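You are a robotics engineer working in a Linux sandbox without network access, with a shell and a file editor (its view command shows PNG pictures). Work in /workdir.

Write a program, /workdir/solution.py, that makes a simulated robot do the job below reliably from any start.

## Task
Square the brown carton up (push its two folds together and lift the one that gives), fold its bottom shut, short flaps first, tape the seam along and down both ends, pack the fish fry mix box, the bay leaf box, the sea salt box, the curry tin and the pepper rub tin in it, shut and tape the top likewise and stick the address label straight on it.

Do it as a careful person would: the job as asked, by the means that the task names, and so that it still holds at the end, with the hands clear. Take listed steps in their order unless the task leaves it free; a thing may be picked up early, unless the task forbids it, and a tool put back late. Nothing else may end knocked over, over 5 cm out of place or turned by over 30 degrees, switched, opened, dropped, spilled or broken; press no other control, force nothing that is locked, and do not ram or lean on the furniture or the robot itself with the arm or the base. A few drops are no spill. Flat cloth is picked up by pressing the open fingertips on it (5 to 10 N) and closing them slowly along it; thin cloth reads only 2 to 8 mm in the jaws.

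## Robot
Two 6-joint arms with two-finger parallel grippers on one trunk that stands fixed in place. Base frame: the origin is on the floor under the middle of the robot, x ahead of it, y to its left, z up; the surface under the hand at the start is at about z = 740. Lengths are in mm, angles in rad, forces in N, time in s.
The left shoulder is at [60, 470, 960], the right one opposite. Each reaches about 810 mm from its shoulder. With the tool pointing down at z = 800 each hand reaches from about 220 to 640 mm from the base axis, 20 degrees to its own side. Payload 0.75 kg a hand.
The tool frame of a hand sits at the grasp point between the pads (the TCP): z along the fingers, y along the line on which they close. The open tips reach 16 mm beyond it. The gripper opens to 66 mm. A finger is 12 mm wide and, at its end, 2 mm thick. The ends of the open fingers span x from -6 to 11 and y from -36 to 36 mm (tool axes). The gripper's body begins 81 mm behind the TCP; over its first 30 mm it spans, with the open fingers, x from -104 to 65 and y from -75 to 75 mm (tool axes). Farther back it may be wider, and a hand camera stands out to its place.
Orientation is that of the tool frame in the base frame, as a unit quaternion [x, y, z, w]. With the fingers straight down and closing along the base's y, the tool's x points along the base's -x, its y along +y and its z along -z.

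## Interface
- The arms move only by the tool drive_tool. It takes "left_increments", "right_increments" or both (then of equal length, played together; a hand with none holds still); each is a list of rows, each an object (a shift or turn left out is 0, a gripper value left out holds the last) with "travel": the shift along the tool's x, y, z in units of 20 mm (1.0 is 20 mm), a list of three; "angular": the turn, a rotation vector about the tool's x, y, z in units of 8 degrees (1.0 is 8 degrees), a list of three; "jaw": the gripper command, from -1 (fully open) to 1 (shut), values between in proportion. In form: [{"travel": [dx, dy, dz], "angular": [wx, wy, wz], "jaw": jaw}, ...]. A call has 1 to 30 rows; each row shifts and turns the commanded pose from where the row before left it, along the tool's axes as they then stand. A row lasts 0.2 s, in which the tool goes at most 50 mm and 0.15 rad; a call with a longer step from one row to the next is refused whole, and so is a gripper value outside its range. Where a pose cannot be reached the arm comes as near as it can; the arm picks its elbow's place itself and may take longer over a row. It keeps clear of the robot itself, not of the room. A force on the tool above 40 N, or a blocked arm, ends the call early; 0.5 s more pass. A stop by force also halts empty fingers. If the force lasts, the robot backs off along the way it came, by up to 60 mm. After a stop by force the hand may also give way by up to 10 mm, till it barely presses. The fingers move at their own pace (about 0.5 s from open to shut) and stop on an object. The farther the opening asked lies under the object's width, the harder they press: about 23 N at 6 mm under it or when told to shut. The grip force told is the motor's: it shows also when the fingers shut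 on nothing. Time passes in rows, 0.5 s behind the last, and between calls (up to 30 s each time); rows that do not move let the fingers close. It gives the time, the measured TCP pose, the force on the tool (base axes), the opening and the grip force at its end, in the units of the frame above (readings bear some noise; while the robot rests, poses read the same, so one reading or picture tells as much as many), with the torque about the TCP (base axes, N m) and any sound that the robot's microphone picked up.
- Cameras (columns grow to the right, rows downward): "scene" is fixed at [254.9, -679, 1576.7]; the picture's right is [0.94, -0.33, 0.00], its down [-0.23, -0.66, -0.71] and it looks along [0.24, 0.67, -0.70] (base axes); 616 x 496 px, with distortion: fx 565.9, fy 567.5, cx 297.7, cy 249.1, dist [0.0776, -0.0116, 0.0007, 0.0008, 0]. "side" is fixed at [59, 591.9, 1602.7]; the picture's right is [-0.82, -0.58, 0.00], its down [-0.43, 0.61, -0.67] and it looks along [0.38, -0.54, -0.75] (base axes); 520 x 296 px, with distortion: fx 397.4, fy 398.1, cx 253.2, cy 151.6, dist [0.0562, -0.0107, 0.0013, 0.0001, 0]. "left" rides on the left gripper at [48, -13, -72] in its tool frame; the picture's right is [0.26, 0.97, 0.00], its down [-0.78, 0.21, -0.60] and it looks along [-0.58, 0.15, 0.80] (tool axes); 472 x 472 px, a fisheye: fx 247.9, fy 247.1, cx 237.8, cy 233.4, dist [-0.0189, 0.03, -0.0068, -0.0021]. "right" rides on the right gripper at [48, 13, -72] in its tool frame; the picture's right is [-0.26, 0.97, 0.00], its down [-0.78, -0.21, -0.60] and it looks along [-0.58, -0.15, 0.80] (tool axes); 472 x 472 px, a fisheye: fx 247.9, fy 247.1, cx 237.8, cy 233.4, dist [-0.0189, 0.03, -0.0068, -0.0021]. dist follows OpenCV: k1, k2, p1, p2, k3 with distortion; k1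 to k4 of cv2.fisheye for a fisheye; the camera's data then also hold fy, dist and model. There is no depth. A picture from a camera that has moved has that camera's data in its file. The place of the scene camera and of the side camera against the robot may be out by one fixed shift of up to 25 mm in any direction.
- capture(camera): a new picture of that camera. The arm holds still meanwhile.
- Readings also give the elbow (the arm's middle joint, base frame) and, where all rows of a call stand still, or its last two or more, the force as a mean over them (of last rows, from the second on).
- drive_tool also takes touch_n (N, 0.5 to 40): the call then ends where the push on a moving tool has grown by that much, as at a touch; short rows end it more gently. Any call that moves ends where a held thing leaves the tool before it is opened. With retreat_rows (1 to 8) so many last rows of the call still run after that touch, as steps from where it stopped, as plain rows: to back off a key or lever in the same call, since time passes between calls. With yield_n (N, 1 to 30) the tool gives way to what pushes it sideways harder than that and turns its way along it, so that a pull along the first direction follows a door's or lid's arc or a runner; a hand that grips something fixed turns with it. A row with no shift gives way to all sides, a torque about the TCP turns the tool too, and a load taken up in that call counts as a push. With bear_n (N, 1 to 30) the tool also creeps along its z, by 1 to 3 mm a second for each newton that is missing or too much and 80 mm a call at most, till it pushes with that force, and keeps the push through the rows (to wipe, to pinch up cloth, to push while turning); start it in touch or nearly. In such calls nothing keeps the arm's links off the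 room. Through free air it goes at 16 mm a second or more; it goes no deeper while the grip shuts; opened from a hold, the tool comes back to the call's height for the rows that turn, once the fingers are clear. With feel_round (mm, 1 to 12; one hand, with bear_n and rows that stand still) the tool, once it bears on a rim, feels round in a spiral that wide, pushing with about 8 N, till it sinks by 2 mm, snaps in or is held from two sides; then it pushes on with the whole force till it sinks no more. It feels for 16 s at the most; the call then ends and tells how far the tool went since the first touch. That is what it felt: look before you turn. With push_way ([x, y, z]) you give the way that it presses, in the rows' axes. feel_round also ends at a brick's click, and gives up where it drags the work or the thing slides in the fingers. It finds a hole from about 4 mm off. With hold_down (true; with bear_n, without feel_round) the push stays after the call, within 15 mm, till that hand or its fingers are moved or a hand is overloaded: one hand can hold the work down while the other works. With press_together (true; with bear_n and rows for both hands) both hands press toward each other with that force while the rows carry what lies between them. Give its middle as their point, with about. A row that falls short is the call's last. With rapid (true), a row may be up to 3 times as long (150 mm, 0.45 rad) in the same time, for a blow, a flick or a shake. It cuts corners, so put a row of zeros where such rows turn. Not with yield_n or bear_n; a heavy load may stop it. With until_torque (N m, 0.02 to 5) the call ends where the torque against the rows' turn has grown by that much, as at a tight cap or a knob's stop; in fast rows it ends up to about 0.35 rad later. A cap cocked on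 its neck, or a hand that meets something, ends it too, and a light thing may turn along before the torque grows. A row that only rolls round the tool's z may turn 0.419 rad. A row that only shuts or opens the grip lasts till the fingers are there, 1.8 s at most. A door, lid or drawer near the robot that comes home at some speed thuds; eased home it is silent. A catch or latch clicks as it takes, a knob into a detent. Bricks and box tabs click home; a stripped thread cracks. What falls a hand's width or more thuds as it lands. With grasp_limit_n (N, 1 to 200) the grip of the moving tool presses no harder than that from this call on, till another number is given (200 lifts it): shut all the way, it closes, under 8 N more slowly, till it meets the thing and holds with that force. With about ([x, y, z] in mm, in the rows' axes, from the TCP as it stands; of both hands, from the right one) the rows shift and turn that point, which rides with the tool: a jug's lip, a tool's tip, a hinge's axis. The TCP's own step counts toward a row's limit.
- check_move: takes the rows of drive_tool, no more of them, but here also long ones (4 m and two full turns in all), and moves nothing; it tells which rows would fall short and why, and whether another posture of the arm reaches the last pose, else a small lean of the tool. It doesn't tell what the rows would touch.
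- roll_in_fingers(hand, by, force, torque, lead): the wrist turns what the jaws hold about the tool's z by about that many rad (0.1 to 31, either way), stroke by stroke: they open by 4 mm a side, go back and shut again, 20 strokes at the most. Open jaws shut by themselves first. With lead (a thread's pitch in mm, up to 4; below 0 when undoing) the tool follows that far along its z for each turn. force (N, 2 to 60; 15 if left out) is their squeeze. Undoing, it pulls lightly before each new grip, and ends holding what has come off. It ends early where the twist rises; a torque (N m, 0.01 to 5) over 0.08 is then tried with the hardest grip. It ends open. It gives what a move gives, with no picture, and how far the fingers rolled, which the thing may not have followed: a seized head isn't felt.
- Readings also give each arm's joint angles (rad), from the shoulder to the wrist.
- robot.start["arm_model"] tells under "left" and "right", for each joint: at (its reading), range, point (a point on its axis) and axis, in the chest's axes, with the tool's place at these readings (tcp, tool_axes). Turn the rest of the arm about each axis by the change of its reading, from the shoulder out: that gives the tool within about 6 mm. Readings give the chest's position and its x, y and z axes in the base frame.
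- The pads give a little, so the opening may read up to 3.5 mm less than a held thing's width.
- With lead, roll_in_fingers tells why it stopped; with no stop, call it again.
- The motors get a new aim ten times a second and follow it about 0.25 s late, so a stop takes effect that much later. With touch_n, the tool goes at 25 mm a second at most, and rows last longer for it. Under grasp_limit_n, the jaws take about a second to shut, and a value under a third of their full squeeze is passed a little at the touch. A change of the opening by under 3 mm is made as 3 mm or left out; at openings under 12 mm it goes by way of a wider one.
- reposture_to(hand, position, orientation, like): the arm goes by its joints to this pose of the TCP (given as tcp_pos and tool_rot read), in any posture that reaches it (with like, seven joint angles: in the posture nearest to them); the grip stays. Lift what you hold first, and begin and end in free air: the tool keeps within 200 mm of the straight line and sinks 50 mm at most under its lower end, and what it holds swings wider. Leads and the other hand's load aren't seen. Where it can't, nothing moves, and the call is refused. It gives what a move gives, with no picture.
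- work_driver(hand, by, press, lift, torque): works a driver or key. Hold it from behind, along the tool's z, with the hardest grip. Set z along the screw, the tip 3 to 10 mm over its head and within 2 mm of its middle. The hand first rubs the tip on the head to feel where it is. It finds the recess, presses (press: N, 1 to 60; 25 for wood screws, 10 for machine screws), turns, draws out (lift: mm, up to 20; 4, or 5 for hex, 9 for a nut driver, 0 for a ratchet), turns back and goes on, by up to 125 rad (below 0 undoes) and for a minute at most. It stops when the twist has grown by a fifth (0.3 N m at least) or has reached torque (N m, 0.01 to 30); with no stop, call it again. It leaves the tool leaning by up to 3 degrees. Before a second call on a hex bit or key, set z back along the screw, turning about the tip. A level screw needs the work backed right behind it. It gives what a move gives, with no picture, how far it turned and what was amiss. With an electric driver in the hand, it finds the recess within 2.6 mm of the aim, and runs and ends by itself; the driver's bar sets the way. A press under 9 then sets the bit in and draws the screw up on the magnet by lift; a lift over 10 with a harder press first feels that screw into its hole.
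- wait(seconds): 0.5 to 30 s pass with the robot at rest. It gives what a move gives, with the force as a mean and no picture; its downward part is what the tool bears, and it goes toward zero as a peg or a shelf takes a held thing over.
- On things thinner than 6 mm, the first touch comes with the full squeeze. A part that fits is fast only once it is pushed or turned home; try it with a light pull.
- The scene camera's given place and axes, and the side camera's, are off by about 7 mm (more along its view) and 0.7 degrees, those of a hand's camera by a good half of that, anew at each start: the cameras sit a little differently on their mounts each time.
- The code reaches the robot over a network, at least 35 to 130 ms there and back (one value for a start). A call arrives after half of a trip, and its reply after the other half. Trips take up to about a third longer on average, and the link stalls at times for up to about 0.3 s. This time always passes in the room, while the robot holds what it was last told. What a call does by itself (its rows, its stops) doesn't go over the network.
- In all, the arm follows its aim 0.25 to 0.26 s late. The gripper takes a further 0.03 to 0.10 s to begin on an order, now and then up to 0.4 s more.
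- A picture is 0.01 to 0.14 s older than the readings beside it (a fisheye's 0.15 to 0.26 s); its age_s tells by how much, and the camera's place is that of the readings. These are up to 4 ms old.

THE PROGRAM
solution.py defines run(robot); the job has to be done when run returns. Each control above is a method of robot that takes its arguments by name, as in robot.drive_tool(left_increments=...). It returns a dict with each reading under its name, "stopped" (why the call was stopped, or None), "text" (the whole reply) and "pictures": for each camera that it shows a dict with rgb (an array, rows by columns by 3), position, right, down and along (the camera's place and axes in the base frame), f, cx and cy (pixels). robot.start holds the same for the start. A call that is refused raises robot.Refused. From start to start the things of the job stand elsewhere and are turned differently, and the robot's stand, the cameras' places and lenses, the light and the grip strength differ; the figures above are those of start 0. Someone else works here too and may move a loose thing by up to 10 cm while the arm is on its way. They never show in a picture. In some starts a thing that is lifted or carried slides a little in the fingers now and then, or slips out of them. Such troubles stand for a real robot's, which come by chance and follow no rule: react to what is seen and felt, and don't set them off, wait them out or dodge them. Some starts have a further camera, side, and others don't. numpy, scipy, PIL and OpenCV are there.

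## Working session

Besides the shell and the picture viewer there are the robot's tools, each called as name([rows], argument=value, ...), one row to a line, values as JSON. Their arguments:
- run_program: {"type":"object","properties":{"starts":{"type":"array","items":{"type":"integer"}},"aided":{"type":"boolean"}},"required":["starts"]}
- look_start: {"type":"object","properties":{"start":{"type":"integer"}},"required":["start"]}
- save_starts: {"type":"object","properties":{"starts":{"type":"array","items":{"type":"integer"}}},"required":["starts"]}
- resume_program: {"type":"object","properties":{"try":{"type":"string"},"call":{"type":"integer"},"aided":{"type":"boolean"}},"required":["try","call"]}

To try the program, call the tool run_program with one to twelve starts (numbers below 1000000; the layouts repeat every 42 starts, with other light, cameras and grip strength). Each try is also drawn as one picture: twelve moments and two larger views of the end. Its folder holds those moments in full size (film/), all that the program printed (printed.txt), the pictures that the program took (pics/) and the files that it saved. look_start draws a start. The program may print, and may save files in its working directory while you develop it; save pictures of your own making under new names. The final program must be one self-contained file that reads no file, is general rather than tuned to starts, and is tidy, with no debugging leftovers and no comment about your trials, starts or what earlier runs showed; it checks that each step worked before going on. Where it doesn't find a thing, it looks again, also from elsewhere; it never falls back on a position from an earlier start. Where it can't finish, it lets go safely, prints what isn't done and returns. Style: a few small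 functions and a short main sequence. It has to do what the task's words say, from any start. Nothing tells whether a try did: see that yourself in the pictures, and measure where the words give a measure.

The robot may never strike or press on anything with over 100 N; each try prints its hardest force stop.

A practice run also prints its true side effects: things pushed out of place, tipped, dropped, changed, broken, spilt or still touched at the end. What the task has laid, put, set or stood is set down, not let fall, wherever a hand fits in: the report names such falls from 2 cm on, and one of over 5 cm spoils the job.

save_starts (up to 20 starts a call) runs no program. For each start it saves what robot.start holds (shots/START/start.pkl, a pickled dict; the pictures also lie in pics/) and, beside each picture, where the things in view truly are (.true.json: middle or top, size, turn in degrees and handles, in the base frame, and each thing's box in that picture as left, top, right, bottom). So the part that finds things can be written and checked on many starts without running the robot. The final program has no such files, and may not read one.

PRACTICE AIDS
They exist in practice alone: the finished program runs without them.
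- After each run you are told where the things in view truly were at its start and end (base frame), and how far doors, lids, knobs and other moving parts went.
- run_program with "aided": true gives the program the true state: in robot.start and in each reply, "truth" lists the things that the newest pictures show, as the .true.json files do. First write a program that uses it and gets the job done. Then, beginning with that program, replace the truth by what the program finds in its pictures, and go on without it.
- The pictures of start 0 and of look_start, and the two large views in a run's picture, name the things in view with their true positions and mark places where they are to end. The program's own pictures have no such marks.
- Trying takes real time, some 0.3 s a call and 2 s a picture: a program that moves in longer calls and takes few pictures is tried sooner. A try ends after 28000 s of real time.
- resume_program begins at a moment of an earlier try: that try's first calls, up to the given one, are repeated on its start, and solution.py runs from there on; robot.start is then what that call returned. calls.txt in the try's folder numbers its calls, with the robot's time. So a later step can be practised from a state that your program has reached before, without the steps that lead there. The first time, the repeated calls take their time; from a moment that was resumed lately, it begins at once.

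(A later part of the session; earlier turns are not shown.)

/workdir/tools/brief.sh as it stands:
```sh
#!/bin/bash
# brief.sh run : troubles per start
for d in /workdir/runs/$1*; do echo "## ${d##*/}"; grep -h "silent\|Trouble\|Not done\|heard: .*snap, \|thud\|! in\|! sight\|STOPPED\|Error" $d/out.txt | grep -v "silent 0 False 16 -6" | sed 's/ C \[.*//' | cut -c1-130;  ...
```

```bash
cd /workdir && ls && bash tools/brief.sh 105 | cut -c1-200 | head -80
```

```text
exp
layouts.pkl
layouts2.pkl
pics
runs
shots
solution.py
src
src_bak_097
start0
tools
v
## 105_start1
  [125] STOPPED stopped in row 12 (right hand): the held thing left the tool; the commanded
  [130] STOPPED stopped in row 7 (left hand): the arm was blocked (hand on something outsid
Trouble in folding the long bottom flaps: stopped in row 7 (left hand): the arm was blocked (hand on something outside); the comma
130 ! in fold>fold_flaps>go
   silent False 15 -5.0
! sight 341 fish fry mix box False [566.9, 271.1, 772.0] [0.36, 0.3, 0.31, 0.37]
Trouble in packing item 1: the curry tin is not where it was seen
353 ! in pack_next>pick>close_in>seen_near
   silent False 16 -5.0
## 105_start13
   silent False 16 -5.0
   silent False 16 -5.0
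## 105_start14
  [130] STOPPED stopped in row 12 (right hand): the held thing left the tool; the commanded
   silent False 17 -15.0
   silent False 15 -5.0
## 105_start15
   silent False 15 -5.0
Trouble in packing item 1: the curry tin is not where it was seen
329 ! in pack_next>pick>close_in>seen_near
   silent False 16 -5.0
## 105_start16
   silent False 16 -5.0
Trouble in packing item 4: the fish fry mix box is not where it was seen
388 ! in pack_next>pick>close_in>seen_near
   silent False 16 -5.0
## 105_start17
  [127] STOPPED stopped in row 12 (right hand): the held thing left the tool; the commanded
   silent False 16 5.0
   silent False 16 -5.0
## 105_start20
  [127] STOPPED stopped in row 12 (right hand): the held thing left the tool; the commanded
   silent False 16 -5.0
   silent False 16 -5.0
## 105_start22
  [236] heard: snap, rip
   silent True 15 -15.0
Trouble in taping the bottom: the tape is not stuck all along the seam
273 ! in tape>tape_seam
   silent False 16 -5.0
   silent False 16 -5.0
## 105_start23
   silent False 16 -15.0
  [588] heard: snap, rip
   silent True 16 -5.0
Trouble in taping the top: the tape is not stuck all along the seam
602 ! in tape>tape_seam
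   silent False 16 -5.0
## 105_start25
   silent False 16 -5.0
! sight 288 curry tin False [433.1, 338.9, 772.0] [0.28, 0.32, 0.35]
Trouble in packing item 2: the curry tin is not where it was seen
323 ! in pack_next>pick>close_in>seen_near
! sight 338 curry tin False [433.1, 338.9, 772.0] [0.31, 0.39, 0.36]
  [446] STOPPED stopped in row 7 (left hand): the held thing left the tool; the commanded p
Trouble in packing item 5: stopped in row 7 (left hand): the held thing left the tool; the commanded pose is now the measured one
446 ! in pack_next>pick
   silent False 16 -5.0
```

```bash
cd /workdir && wc -l src/* && cat tools/build.py && cat tools/brief.sh
```

```text
   96 src/00_geometry.py
  246 src/10_arm.py
   72 src/20_vision.py
  117 src/25_match.py
  131 src/30_calibrate.py
  139 src/35_find.py
  106 src/40_square.py
   80 src/45_flaps.py
   70 src/48_carry.py
  197 src/50_gun.py
  159 src/60_pack.py
   80 src/70_label.py
   98 src/90_main.py
  153 src/dev.py
 1744 total
#!/usr/bin/env python3
# build.py [exp/file.py [run_dir call]]  -> solution.py  (no args: final program)
import sys,glob,base64
src=''.join(open(f).read() for f in sorted(glob.glob('/workdir/src/[0-9]*.py')))
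if len(sys.argv)>1:
    st='None';c=0
    if len(sys.argv)>2:
        c=int(sys.argv[3]); st=repr(base64.b64encode(open(f'/workdir/runs/{sys.argv[2]}/state_{c}.pkl','rb').read()).decode())
    src+=open('/workdir/src/dev.py').read()+f'\nSTATE={st}\nCALL0={c}\n'+open(sys.argv[1]).read()
compile(src,'s','exec'); open('/workdir/solution.py','w').write(src)
#!/bin/bash
# brief.sh run : troubles per start
for d in /workdir/runs/$1*; do echo "## ${d##*/}"; grep -h "silent\|Trouble\|Not done\|heard: .*snap, \|thud\|! in\|! sight\|STOPPED\|Error" $d/out.txt | grep -v "silent 0 False 16 -6" | sed 's/ C \[.*//' | cut -c1-130; done
```

```bash
cd /workdir && cat src/00_geometry.py src/10_arm.py
```

```text
"""Set up, pack, tape and label a carton with two arms."""
import re
from collections import namedtuple
from contextlib import suppress
from copy import copy
from itertools import product, takewhile
from types import SimpleNamespace

import cv2
import numpy as np
from scipy.optimize import least_squares
from scipy.spatial.transform import Rotation

X, Y, Z = np.eye(3)
DEG = np.pi / 180
TABLE = 740.0


class Failed(Exception):
    """A step did not work."""


# ---------------------------------------------------------------- geometry

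def unit(v):
    return np.asarray(v, float) / np.linalg.norm(v)


def rot(vector):
    return cv2.Rodrigues(np.array(vector, float))[0]


def rotvec(R):
    return Rotation.from_matrix(R[:3, :3]).as_rotvec()


def pose(p=(0, 0, 0), R=np.eye(3)):
    T = np.eye(4)
    T[:3, :3], T[:3, 3] = R, p
    return T


def shift(x=0.0, y=0.0, z=0.0):
    return pose((x, y, z))


def turn(axis, angle, about=(0, 0, 0)):
    R = rot(np.asarray(axis, float) * angle)
    return pose(about - R @ about, R)


def inv(T):
    return pose(-T[:3, :3].T @ T[:3, 3], T[:3, :3].T)


def apply(T, points):
    return np.asarray(points, float) @ T[:3, :3].T + T[:3, 3]


def placed(x, y, yaw, z=TABLE):
    return pose((x, y, z), rot(Z * yaw))


def yaw_of(T):
    return np.arctan2(T[1, 0], T[0, 0])


def wrap(angle, period=2 * np.pi):
    return (angle + period / 2) % period - period / 2


def tool(p, along, closing, point=(0, 0, 0)):
    """Tool pose with the fingers `along`, closing along `closing` and the tool's `point` at p."""
    z = unit(along)
    y = unit(closing - z * (z @ closing))
    R = np.column_stack([np.cross(y, z), y, z])
    return pose(p - R @ point, R)


def between(A, B, t):
    R = A[:3, :3] @ rot(rotvec(inv(A) @ B) * t)
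    return pose(A[:3, 3] + t * (B - A)[:3, 3], R)


def gap(A, B):
    """Distance and angle between two poses."""
    return np.linalg.norm((A - B)[:3, 3]), np.linalg.norm(rotvec(inv(A) @ B))


def near(A, B, distance, degrees):
    return bool(np.all(np.less(gap(A, B), (distance, degrees * DEG))))


def skew(v):
    return np.array([[0, -v[2], v[1]], [v[2], 0, -v[0]], [-v[1], v[0], 0]])


# ---------------------------------------------------------------- arms

LOW = np.array([-3.054, -1.815, 0.035, -3.054, -1.833, -3.054])
HIGH = np.array([3.054, 1.222, 3.107, 3.054, 2.199, 3.054])
UPPER_ARM, ELBOW_SET, FOREARM, HAND = np.hypot(60, 300), np.arctan2(60, 300), 300.0, 199.7
REST = np.array([0.6, 0.4, 1.6, 0.0, 1.2, 0.0])
STIFFNESS = np.array([72, 130, 200, 41, 60, 20]) * 1000.0
# Spread of the calibration terms: joint zeros, joint scales, droop, base shift and tilt, camera shift and tilt.
SPREAD = np.r_[np.array([0.6, 0.6, 0.6, 2, 2, 2]) * DEG, [0.5 * DEG] * 6, [0.2 * DEG] * 4,
               [3.0] * 3, [0.3 * DEG] * 3, 2.5, 2.5, 6.0, [0.4 * DEG] * 3]


class Arm:
    """One arm: kinematics, its calibration and the pose that it was last told."""

    def __init__(self, name, side, reply):
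        self.name, self.side = name, side
        self.shoulder = np.array([60.0, 470.0 * side, 960.0])
        self.terms = np.zeros(len(SPREAD))
        self.update(reply)
        self.aim, self.shut = self.read, False

    def update(self, reply):
        def value(key):
            return np.array(reply[f"{self.name}_{key}"], float)
        self.read = pose(value("tcp_pos"), Rotation.from_quat(value("tool_rot")).as_matrix())
        self.q = np.delete(value("joint angles"), 2)
        self.force, self.opening = value("contact_force"), float(value("opening"))

    def chain(self, q):
        """Tool pose, and a point and the axis of each joint."""
        R, points, axes = np.eye(3), [self.shoulder], []
        links = ((0, 0, 0), (60, 0, 300), (0, 0, FOREARM), (0, 0, 0), (0, 0, 0), (0, 0, HAND))
        roll = -self.side * Z
        for angle, axis, link in zip(q, (roll, Y, Y, roll, Y, roll), links):
            axes.append(R @ axis)
            R = R @ rot(axis * angle)
            points.append(points[-1] + R @ link)
        return pose(points[-1], R), np.array(points[:-1]), np.array(axes)

    def solve(self, T):
        """Joint angles for a tool pose, or None beyond the arm's reach."""
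        w = T[:3, 3] - HAND * T[:3, 2] - self.shoulder
        c = (w @ w - UPPER_ARM ** 2 - FOREARM ** 2) / (2 * UPPER_ARM * FOREARM)
        if abs(c) > 1:
            return None
        yaw, bend = np.arctan2(w[1], w[0]), np.arccos(c)
        lean = np.arctan2(np.hypot(w[0], w[1]), w[2]) - np.arctan2(FOREARM * np.sin(bend), UPPER_ARM + FOREARM * c)
        M = (rot(Z * yaw) @ rot(Y * (lean + bend))).T @ T[:3, :3]
        return np.array([-self.side * yaw, lean - ELBOW_SET, bend + ELBOW_SET,
                         -self.side * np.arctan2(M[1, 2], M[0, 2]), np.arccos(np.clip(M[2, 2], -1, 1)),
                         -self.side * np.arctan2(M[2, 1], -M[2, 0])])

    def joints(self, T):
        q = self.solve(T)
        if q is None:
            raise Failed(f"the {self.name} arm cannot reach {np.round(T[:3, 3])}")
        return q

    def slack(self, T):
        """How far (rad) a pose stays from joint limits, full stretch and a straight wrist."""
        q = self.solve(T)
        if q is None:
            return -1.0
        return min((q - LOW).min(), (HIGH - q).min(), q[2] - 0.4, q[4] - 0.2)

    def midway(self, first, last, t):
        """Tool pose part t of the way between two sets of joint angles, drawn onto the straight line."""
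        q = first + t * (last - first)
        target = between(self.chain(first)[0], self.chain(last)[0], t)[:3, 3]
        for _ in range(3):
            T, points, axes = self.chain(q)
            J = np.cross(axes[:3], T[:3, 3] - points[:3])
            q[:3] += np.linalg.solve(J @ J.T + 60 ** 2 * np.eye(3), J @ (target - T[:3, 3]))
            q[2] = max(q[2], min(first[2], last[2], 0.6))
        return self.chain(q)[0]

    def basis(self, q):
        """Effect of each calibration term on the tool (shift at the TCP, turn), without the camera's terms."""
        T, points, axes = self.chain(q)
        J = np.vstack([np.cross(axes, T[:3, 3] - points).T, axes.T])
        masses = ((0.8, 0.3 * points[1] + 0.7 * points[2], 2), (0.75, (points[2] + points[3]) / 2, 4),
                  (0.85, apply(T, (-8, 0, -115)), 6))
        load = np.array([sum(np.cross(p - points[j], -0.00981 * m * Z) @ axes[j] for m, p, n in masses if j < n)
                         for j in range(6)])
        base = np.block([[np.eye(3), -skew(T[:3, 3] - self.shoulder)], [np.zeros((3, 3)), np.eye(3)]])
        return np.hstack([J, J * (q - REST), (J * load)[:, 1:5], base])

    def corrected(self, read, q):
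        """True tool pose for a pose that the motors read."""
        error = self.basis(q) @ self.terms[:-6]
        return pose(read[:3, 3] + error[:3], rot(error[3:]) @ read[:3, :3])

    def as_read(self, T):
        """Pose that the motors read when the tool truly is at T."""
        read = T
        for _ in range(2):
            error = self.basis(self.joints(read)) @ self.terms[:-6]
            read = pose(T[:3, 3] - error[:3], rot(-error[3:]) @ T[:3, :3])
        return read

    def pressing(self, T, force, at=None):
        """Goal at which the soft joints make the tool, held back at T, push with `force` (at a point, or its TCP)."""
        q = self.solve(T)
        if q is None:
            return T
        _, points, axes = self.chain(q)
        bend = np.cross(axes, (T[:3, 3] if at is None else at) - points) @ force / STIFFNESS
        return pose(T[:3, 3] + bend @ np.cross(axes, T[:3, 3] - points), rot(bend @ axes) @ T[:3, :3])

    @property
    def pose(self):
        return self.corrected(self.read, self.q)

    @property
    def holding(self):
        return self.shut and self.opening > 10

    @property
    def goal(self):
        """True pose that belongs to the commanded one."""
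        return self.corrected(self.aim, self.q)


def path(goals):
    """From a list of goals for each arm to a list for each arm."""
    return {arm: [goal[arm] for goal in goals] for arm in goals[0]}


def jaw_for(opening):
    return float(np.clip(1 - opening / 33.0, -1, 1))


class Rig:
    """The robot: moves in true poses of the base frame, and takes pictures."""

    def __init__(self, robot):
        self.robot, self.reply, self.sounds = robot, robot.start, []
        self.left, self.right = Arm("left", 1, robot.start), Arm("right", -1, robot.start)
        self.arms = (self.left, self.right)

    def note(self, reply):
        self.reply = reply
        self.sounds += re.findall("[a-z]+", str(reply.get("heard") or ""))
        for arm in self.arms:
            arm.update(reply)
        return reply["stopped"]

    def send(self, aims, openings, options):
        rows = {}
        for arm, way in aims.items():
            steps = [inv(A) @ B for A, B in zip([arm.aim] + way, way)]
            rows[arm.name + "_increments"] = part = [
                {"travel": list(step[:3, 3] / 20), "angular": list(rotvec(step) / (8 * DEG))} for step in steps]
            if arm in openings:
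                part[0]["jaw"] = jaw_for(openings[arm])
        try:
            reply = self.robot.drive_tool(**rows, **options)
        except self.robot.Refused as refusal:
            raise Failed(str(refusal))
        for arm, way in aims.items():
            arm.aim, arm.shut = way[-1], openings[arm] == 0 if arm in openings else arm.shut
        return self.note(reply)

    def play(self, aims, openings=None, **options):
        """Send one commanded pose per row for each arm in `aims`. Returns whether a touch ended it.
        It goes on where card has only slipped out from between open fingers."""
        while all(aims.values()):
            stopped, done = self.send({arm: way[:30] for arm, way in aims.items()}, openings or {}, options), 30
            told = {arm: arm.aim for arm in self.arms}
            if stopped or "out of reach" in self.reply["text"]:
                for arm in self.arms if stopped else aims:
                    arm.aim = arm.read
                if stopped and "as was asked" in stopped:
                    return True
                if not stopped or "left the tool" not in stopped or getattr(self, re.search("left|right", stopped)[0]).shut:
                    raise Failed(stopped or "a pose is out of reach")
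                done = int(re.search(r"\d+", stopped)[0])
                told.update({arm: way[done - 1] for arm, way in aims.items()})
                self.play({arm: [between(arm.aim, T, t) for t in (0.5, 1)] for arm, T in told.items()})
            aims = {arm: way[done:] for arm, way in aims.items()}
        return False

    def move(self, ways, speed=150, openings=None, **options):
        """Go straight through the waypoints of each arm (equally many), at `speed` mm/s at most."""
        ways = {arm: [arm.aim] + [arm.as_read(T) for T in (way if isinstance(way, list) else [way])]
                for arm, way in ways.items()}
        aims = {arm: [] for arm in ways}
        for k in range(1, len(next(iter(ways.values())))):
            gaps = np.max([gap(way[k - 1], way[k]) for way in ways.values()], axis=0)
            count = int(np.ceil(max(gaps[0] / (0.2 * speed), gaps[1] / min(0.14, speed / 900), 1e-3)))
            for arm, way in ways.items():
                aims[arm] += [between(way[k - 1], way[k], (i + 1) / count) for i in range(count)]
        return self.play(aims, openings, **options)

    def swing(self, goals, openings=None):
        """Go straight to a pose of each arm while its wrist's joints turn evenly."""
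        ends = {arm: (arm.joints(arm.aim), arm.joints(arm.as_read(T))) for arm, T in goals.items()}
        count = 2
        while count < 200:
            aims = {arm: [arm.midway(a, b, t) for t in np.linspace(0, 1, count + 1)] for arm, (a, b) in ends.items()}
            worst = np.max([gap(A, B) for way in aims.values() for A, B in zip(way, way[1:])], axis=0)
            need = max(worst[0] / 42, worst[1] / 0.14)
            if need <= 1:
                return self.play({arm: way[1:] for arm, way in aims.items()}, openings)
            count = int(count * need) + 1
        raise Failed("an arm finds no smooth way")

    def settle(self, goals, within=1.2):
        """Take out what friction and droop leave between the tools and their goals."""
        for _ in range(4):
            aims = {}
            for arm, T in goals.items():
                off, angle = gap(arm.pose, T)
                if off > 26:
                    raise Failed(f"the {arm.name} hand is held back")
                if off > within or angle > 0.8 * DEG:
                    step = inv(arm.pose) @ T
                    aims[arm] = [arm.aim @ between(np.eye(4), step, min(0.9, 0.12 / angle))]
            if not aims:
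                return
            self.play(aims)

    def lift(self, height, *arms, **options):
        self.move({arm: shift(z=height) @ arm.goal for arm in arms}, **options)

    def grip(self, openings, **options):
        return self.play({arm: [arm.aim] * 3 for arm in openings}, openings, **options)

    def rest(self):
        self.note(self.robot.wait(seconds=0.5))

    def look(self, arm):
        return View(self.robot.capture(camera=arm.name)["pictures"][arm.name], arm)

    def back_off(self):
        """Set down what a hand holds, and take the hands back and up."""
        for arm in self.arms:
            with suppress(Failed):
                if arm.holding:
                    self.lift(TABLE + 20 - arm.goal[2, 3], arm, speed=25, touch_n=8)
            with suppress(Failed):
                self.grip({arm: 66} if arm.holding else {arm: arm.opening + 1})
                way = [shift(z=z) @ arm.goal @ shift(z=-40) for z in np.linspace(0, max(1040 - arm.goal[2, 3], 0), 6)]
                self.move({arm: list(takewhile(lambda T: arm.slack(T) > 0, way))}, 100)
```

```bash
cd /workdir && cat src/50_gun.py src/60_pack.py
```

```text
# ---------------------------------------------------------------- the tape gun
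# Gun frame: x to the nose, z up along the roller while the gun lies on its side, origin on the table.

ROLLER, ROLLER_RADIUS = np.array([139.5, -47.5, 29.0]), 12.0
GUN_WEIGHT, GUN_CENTRE = 3.7, np.array([38.0, 14.0, 29.0])
TOP_GRIP = tool(np.array([-52, -14, 29.0]), -Z, Y)
WORK_GRIP = tool(np.array([-52, -14, 22.0]), (np.sin(42 * DEG), 0, -np.cos(42 * DEG)), -Y)
ROOF, END = 52.5 + ROLLER_RADIUS, 124 + ROLLER_RADIUS


def gun_rolled(lying, t):
    """The gun part t of the way from lying to standing on its roller, whose lower rim stays in place."""
    rim = ROLLER * (1, 1, 0) - ROLLER_RADIUS * Y
    return (lying @ pose(rim) @ turn(Z, -35 * DEG * t) @ turn(X, 90 * DEG * t)
            @ turn(Z, -35 * DEG * t, ROLLER_RADIUS * Y) @ pose(-rim))


def gun_upright(box, centre, pitch):
    """The gun with its roller's middle at `centre` of the box frame, trailing along the seam, handle up by `pitch`."""
    return box @ pose(centre, np.column_stack([-X, Z, Y])) @ turn(Z, -pitch * DEG) @ pose(-ROLLER)


def parking_place(arm, flat, gun):
    """Where the gun is clear of the carton and lies right for the wrist."""
    x, y = np.clip(gun[0, 3], 425, 470), min(-465, apply(flat, (205, 0, 0))[1] - 150)
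    return placed(x, y, np.arctan2(y - arm.shoulder[1], x - 150) - 36 * DEG)


def held_gun(rig, hold):
    return held(rig, rig.right, GUN, hold, (7, 1.5, 7, 2, 4, 2))


def grasp_gun(rig, guess, grip):
    """Take the lying gun by its handle. Returns where it lies."""
    arm = rig.right
    gun = close_in(rig, arm, GUN, guess, shift(40 * (grip is TOP_GRIP), 0, 200) @ grip, shift(z=60) @ grip, 56)
    rig.move({arm: gun @ grip}, 60)
    rig.settle({arm: gun @ grip})
    rig.grip({arm: 0})
    if not 17 < arm.opening < 28:
        raise Failed("the tape gun is not in the hand")
    return gun


def place_gun(rig, job, spot):
    """Find the gun, and slide it over the table to a spot unless it is about there."""
    arm = rig.right
    for _ in range(3):
        job.gun = find(rig, GUN, job.gun, [arm])
        if near(job.gun, spot, 25, 10):
            return
        gun = grasp_gun(rig, job.gun, TOP_GRIP)
        job.gun_places.append(gun)
        rig.move({arm: [shift(z=3) @ between(gun, spot, t) @ TOP_GRIP for t in np.linspace(0.2, 1, 5)]}, 80)
        job.gun = spot
        rig.grip({arm: 56})
        rig.lift(200, arm)
    raise Failed("the tape gun does not get to its place")


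def take_gun(rig, guess):
    """Roll the gun upright on the table, where its weight cannot twist it in the fingers, and lift it."""
    arm, gun = rig.right, grasp_gun(rig, guess, WORK_GRIP)
    hold = inv(gun) @ arm.pose
    rig.move({arm: [gun_rolled(gun, t) @ hold for t in np.linspace(0.1, 1, 10)]}, 120)
    rig.lift(120, arm)
    return held_gun(rig, hold)


def lay_gun(rig, hold, place):
    """Roll the gun down onto its side, which also undoes any swing about the closing line of the fingers."""
    def unswung(hold):
        return hold @ turn(Y, rotvec(inv(hold) @ WORK_GRIP)[1])

    arm = rig.right
    rig.swing({arm: shift(z=150) @ gun_rolled(place, 1) @ unswung(hold)})
    hold = unswung(held_gun(rig, hold))
    rig.move({arm: shift(z=25) @ gun_rolled(place, 1) @ hold})
    rig.move({arm: [shift(z=3) @ gun_rolled(place, t) @ hold for t in np.linspace(1, 0, 11)]}, 100)
    rig.grip({arm: 56})
    rig.lift(200, arm)


class Taping:
    """Steers the held gun's roller along the seam. Each stretch of tape that sticks is heard to rip off the roll.
    The lane leans a little toward the far flap, as the gun and the box both yield the other way."""

    def __init__(self, rig, box, hold):
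        self.rig, self.arm, self.hold = rig, rig.right, hold
        self.lane, self.bias = box @ placed(0, -5, -2 * DEG, 0), np.zeros(3)
        rig.sounds.clear()

    @property
    def roller(self):
        return apply(inv(self.lane) @ self.arm.pose @ inv(self.hold), ROLLER)

    @property
    def rips(self):
        return self.rig.sounds.count("rip")

    def goal(self, x, z, pitch, push=np.zeros(3)):
        """Near a limit of the arm, the gun is left as askew as it has come to sit in the hand."""
        def stance(hold):
            return shift(*(apply(gun, ROLLER) - apply(gun @ hold @ inv(self.hold), ROLLER))) @ gun @ hold

        gun = gun_upright(self.lane, self.bias + (x, 0, z), pitch)
        T = max((stance(between(self.hold, WORK_GRIP, t)) for t in (0, 0.5, 1)), key=lambda T: min(self.arm.slack(T), 0.15))
        T = self.arm.pressing(T, GUN_WEIGHT * Z, apply(gun, GUN_CENTRE))
        return self.arm.pressing(T, self.lane[:3, :3] @ push, apply(gun, ROLLER))

    def go(self, *places, speed=80):
        self.rig.move({self.arm: [self.goal(*place) for place in places]}, speed)

    def hover(self, x, z, pitch):
        """Bring the roller down to a place in free air; learn how far the arm falls short there, and how the gun sits."""
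        self.go((x, z + 24, pitch), (x, z, pitch))
        self.bias = np.clip(self.bias + (x, 0, z) - self.roller, -30, 30)
        self.hold = held_gun(self.rig, self.hold)

    def press(self, x, z, pitch, way, forces, heard):
        """Push the roller on with growing force. Returns whether more than `heard` stretches have stuck."""
        for force in forces:
            self.go((x, z, pitch, force * way), speed=30)
            if self.rips > heard:
                self.rig.rest()
                return True
        return False

    def feel_for(self, x, z, pitch, way, offsets, due):
        """Come from free air and press at a place, then beside and below it, till `due` stretches have stuck."""
        lane = self.lane
        for aside, lower in offsets:
            self.lane, heard = lane @ shift(y=aside), self.rips
            self.hover(x - 12 * way[0], z - lower - 12 * way[2], pitch)
            if way[0] > 0:
                self.bias[2] = 0  # at the first wall the push itself takes up the lag in height
            self.press(x, z - lower, pitch, way, (3, 5, 7, 9), heard)
            if self.rips >= due:
                return
        raise Failed("the tape does not stick")

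    def along_wall(self, end, pitch):
        """Stick both stretches of an end wall, in the order in which the tape runs."""
        for due, z in enumerate((42, 18 + end)[::end], self.rips + 1):
            self.feel_for(end * END, z, pitch, -end * X, ((0, 0), (-10, 0), (0, 6), (10, 0), (0, -6)), due)
            self.go((end * (END + 12), z, pitch), speed=50)

    def find_seam(self, x):
        self.feel_for(x, ROOF, 90, -Z, ((0, 0), (-10, 0), (10, 0)), self.rips + 1)

    def along_roof(self, stretches):
        """Roll over the middles of some stretches. One silent stretch has stuck with its neighbour; two are missed."""
        silent = False
        for x in stretches:
            missed, silent = silent, not self.press(x, ROOF, 90, -Z, (6, 8.5, 11), self.rips)
            if missed and silent:
                self.find_seam(x - 12)
                self.press(x, ROOF, 90, -Z, (7,), self.rips)
                silent = False
            self.bias[:2] += 0.5 * ((x, 0) - self.roller[:2])
        self.go((x, ROOF + 18, 90), speed=50)

    def cut(self):
        """Tilt the blade against the tape and draw the gun away till the tape parts."""
        self.rig.sounds.clear()
        for place in ((175, 15, 45), (190, 45, 70), (195, 85, 80), (195, 125, 80), (195, 165, 80)):
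            self.go(place)
            if "snap" in self.rig.sounds:
                return
        raise Failed("the tape is not cut")

    def leave(self):
        """Take the gun up and away from the box."""
        self.go((self.roller[0] * 0.8, 190, 85), (-100, 190, 90), speed=150)


def tape_seam(rig, box, taping):
    """Run the tape up one end wall, along the seam and down the other, while the left hand holds the box."""
    left = rig.left
    rig.swing({rig.right: taping.goal(-170, 88, 106)})
    taping.along_wall(-1, 110)
    taping.go((-146, 78, 100))
    taping.find_seam(-110)
    taping.along_roof(range(-90, -10, 20))
    rig.lift(60, left, speed=60)
    rig.swing({left: shift(z=60) @ beside_seam(box, left, 0)}, {left: 0})
    rig.move({left: [shift(z=20) @ beside_seam(box, left, 0), beside_seam(box, left, 9)]}, 80)
    taping.along_roof(range(-10, 130, 20))
    taping.go((135, 82, 60), (150, 65, 35))
    taping.along_wall(1, 35)
    whole = "snap" not in rig.sounds and taping.rips >= 14
    print("   silent", "snap" in rig.sounds, taping.rips, np.round((inv(box) @ taping.lane)[1, 3]))
    taping.cut()
    if not whole:
        raise Failed("the tape is not stuck all along the seam")


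# ---------------------------------------------------------------- packing
# Item frame: origin in the middle of its foot, x along its long side. The gripper only just fits into the box, so it
# leans to reach the far end and tilts to reach the sides; an item is set down on an edge and then lies flat.

FLOOR, PACKING_SPOT = -44.5, placed(356, -37, 109 * DEG, TOP_UP)
Item = namedtuple("Item", "name size colour")
Slot = namedtuple("Slot", "x y offset lean tilt")
CURRY, PEPPER = Item("curry tin", (53, 53, 40), ORANGE), Item("pepper rub tin", (53, 53, 40), RED)
BAY, SALT = Item("bay leaf box", (70, 50, 30), GREEN), Item("sea salt box", (70, 45, 35), BLUE)
FISH = Item("fish fry mix box", (115, 55, 40), YELLOW)
ITEMS, TINS = (BAY, FISH, SALT, CURRY, PEPPER), (CURRY, PEPPER)
SLOTS = (Slot(-76, -50, 0, 34, 24), Slot(-10, -54, 0, 13, 24), Slot(66, -51, -22, -4, 24),
         Slot(-48, 42, 14, 19, 19), Slot(62, 42, -16, 0, 19))
HAND_OUTLINE = np.array([(x, side * y, z) for side in (1, -1) for x, y, z in (
    (4, 37, 16), (4, 42, -6), (4, 52, -25), (-30, 76, -77), (25, 76, -77), (-30, 76, -106), (25, 76, -106),
    (65, 25, -62), (65, 25, -111), (-104, 28, -90), (-104, 28, -132), (0, 30, -200))])


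def item_shape(item):
    if item in TINS:
        return Shape(drum(19.5 * Z, 25.8, 39, item.colour), f"the {item.name}", 0.45, turned=False)
    colour = YELLOW_TO_BROWN if item is FISH else item.colour
    return Shape(block(item.size[2] / 2 * Z, item.size, colour), f"the {item.name}", 0.45)


def sight_item(views, item, others):
    """The best fit of an item on patches of its colour and size that lie among, but not on, the others, or None."""
    grid = np.stack(np.meshgrid(np.arange(200, 820, 4.0), np.arange(60, 640, 4.0), TRAY + item.size[2] - 8), -1)[:, :, 0]
    seen = sum(sample(view.likeness(item.colour) * view.tones[..., 3], view.project(grid)) for view in views)
    radius, shape = np.sqrt(item.size[0] * item.size[1]) / 8, item_shape(item)
    response = cv2.GaussianBlur(seen, (0, 0), 0.5 * radius) - 1.3 * cv2.GaussianBlur(seen, (0, 0), 1.5 * radius)
    middle = np.mean([T[:2, 3] for T in others.values()] + [(510, 330)], axis=0)
    response *= np.exp(-(np.linalg.norm(grid[..., :2] - middle, axis=-1) / 270) ** 4)
    for other, T in others.items():
        response *= (abs(apply(inv(T), grid)[..., :2]) > np.add(other.size[:2], 24) / 2).any(-1)
    peaks = (response == cv2.dilate(response, np.ones((15, 15)))) & (response >= 0.4 * response.max())
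    fits = [match(views, shape, placed(x, y, yaw * DEG, TRAY), (10, 10, 0, 0, 0, 25 * shape.turned))
            for x, y, _ in grid[peaks][np.argsort(-response[peaks])[:3]] for yaw in ((0, 45, 90, 135) if shape.turned else (0,))]
    place, quality = max(fits, key=lambda fit: fit[1], default=(None, 0))
    return place if quality > shape.least else None


def find_items(rig, items, places):
    """Add the places of those items that are not among `places` yet."""
    views = []
    for x, y in (340, 330), (450, 300), (400, 200), (420, 450):
        if all(item in places for item in items):
            return
        views += views_from(rig, {rig.left: gaze(np.array([x, y, 1130.0]), (1.7 * x - 150, y, TRAY), np.pi, 0.2)}).values()
        for item in [item for item in items if item not in places and len(views) > 1]:
            place = sight_item(views, item, places)
            if place is not None:
                places[item] = place
    missing = [item.name for item in items if item not in places]
    if missing:
        raise Failed("not found: " + ", ".join(missing))


def item_grip(item, slot):
    along = (-np.sin(slot.lean * DEG), 0, -np.cos(slot.lean * DEG))
    return tool(np.array([slot.offset, 0, item.size[2] - 12]), along, -Y, (4, 0, 10))


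def room_round(T, obstacles):
    """How far the open hand stays from obstacles, each given by the place of its foot and its size."""
    return min((abs(apply(inv(place) @ T, HAND_OUTLINE)) - np.multiply(size, (0.5, 0.5, 1))).max(1).min()
               for place, size in obstacles)


def picking_grip(arm, item, place, slot, obstacles):
    """The grip nearest to the slot's that is within reach, and the turn about the item at which it is taken."""
    def grip(yaw, lean, tilt):
        hold = item_grip(item, slot._replace(lean=slot.lean + lean))
        return turn(Z, yaw * DEG), shift(z=-0.3 * abs(tilt)) @ turn(X, tilt * DEG, (item.size[2] - 14) * Z) @ hold

    def merit(option):
        poses = [place @ np.matmul(*grip(*option)) @ shift(z=z) for z in (0, -45, -90)]
        ease = min(min(arm.slack(T), 0.1 + 0.02 * room_round(T, obstacles)) for T in poses)
        return min(ease, 0.2) + 0.01 * ease - 0.002 * abs(option[1]) - 0.004 * abs(option[2])

    return grip(*max(product(range(0, 360, 15 if item in TINS else 180), (0, -12, 12), (0, -8, 8, -15, 15, -22, 22)), key=merit))


def pick(rig, item, guess, slot, obstacles):
    """Take an item and lift it. Returns the tool's pose in the item's frame."""
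    arm = rig.left
    yaw, hold = picking_grip(arm, item, guess, slot, obstacles)
    goal = close_in(rig, arm, item_shape(item), guess, yaw @ hold @ shift(z=-90), yaw @ hold @ shift(z=-35)) @ yaw @ hold
    rig.move({arm: goal}, 60)
    rig.settle({arm: goal}, 2)
    rig.grip({arm: 0})
    if not -7 < arm.opening - item.size[1] < 9:
        raise Failed(f"the {item.name} is not in the hand")
    rig.move({arm: [shift(z=50) @ goal, shift(z=70) @ goal @ shift(z=-50)]}, 100)
    return hold


def over_slot(item, slot, height, inward=0.0):
    """Tool pose in the box frame that holds an item over its slot."""
    side, rise = np.sign(slot.y), max(height - 135, 0)
    T = shift(slot.x + 0.3 * rise, slot.y - side * inward, FLOOR + height)
    return T @ turn(X, side * slot.tilt * DEG, (0, -side * item.size[1] / 2, 0)) @ turn(Y, 0.1 * rise * DEG) @ item_grip(item, slot)


def lower_in(rig, box, item, slot, hold):
    """Lower the held item to the floor of the box. The gripper's rail enters one end after the other, with a sidestep."""
    def down(height, inward=0.0):
        return {arm: box @ shift(-slid[0], 0, -slid[2]) @ over_slot(item, slot, height, inward)}

    arm, middle = rig.left, item.size[2] / 2 * Z
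    hold = held(rig, arm, item_shape(item), hold, (4, 2, 4, 5, 6, 2))
    slid = apply(item_grip(item, slot) @ inv(hold), middle) - middle
    mouth = 143 + slid[2] - apply(over_slot(item, slot, 0), (25, -75 * np.sign(slot.y), -77))[2]
    rig.move(down(150, 8))
    rig.settle(down(150, 8), 2.5)
    check_still(rig, box_shape(box, OPEN), box, [rig.right])
    for height, inward in (mouth + 65, 2), (mouth + 30, 0), (mouth + 3, 10), (mouth - 22, 10), (max(mouth - 45, 15), 5):
        rig.move(down(height, inward), 80)
        print("   low", round(height), (arm.pose - down(height, inward)[arm])[:3, 3].round())
        if (arm.pose - down(height, inward)[arm])[2, 3] > 28:
            raise Failed(f"the {item.name} does not go into the box")
    for force in 7, 10:
        rig.move(down(-22), 25, touch_n=force)
        print("   set", apply(inv(box), arm.pose[:3, 3]) - apply(inv(box), down(0)[arm][:3, 3]), arm.force)
        if (arm.pose - down(0)[arm])[2, 3] < 8:
            return


def set_in(rig, box, item, slot, hold):
    """Set the held item down in its slot. Where that fails, take it back to where it was lifted."""
    arm, lifted = rig.left, rig.left.goal
    beside = pose((380, 240, 1020), (box @ over_slot(item, slot, 230))[:3, :3])
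    rig.swing({arm: beside})
    rig.swing({arm: box @ over_slot(item, slot, 230)})
    try:
        if not arm.holding:
            raise Failed(f"the {item.name} has left the hand")
        lower_in(rig, box, item, slot, hold)
        rig.grip({arm: min(arm.opening + 14, 66)})
    finally:
        way = [box @ over_slot(item, slot, height) for height in (100, 150, 230)]
        rig.move({arm: [T for T in way[:2] if T[2, 3] > arm.pose[2, 3]] + way[2:]}, 100)
        if arm.holding:
            rig.swing({arm: beside})
            rig.swing({arm: lifted})


def pack_next(rig, job):
    """Pack one more item. The farther tin goes first, as its slot's grip leans most."""
    box, slot = place_box(rig, job, PACKING_SPOT, OPEN), SLOTS[len(ITEMS) - len(job.unpacked)]
    find_items(rig, job.unpacked, job.places)
    tins = sorted(set(TINS) & set(job.unpacked), key=lambda tin: -np.linalg.norm(job.places[tin][:3, 3] - rig.left.shoulder))
    item = (tins or job.unpacked)[0]
    guess = job.places.pop(item)
    obstacles = [(T, other.size) for other, T in job.places.items()] + [(box, (256, 186, 140))]
    set_in(rig, box, item, slot, pick(rig, item, guess, slot, obstacles))
    job.unpacked.remove(item)
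```

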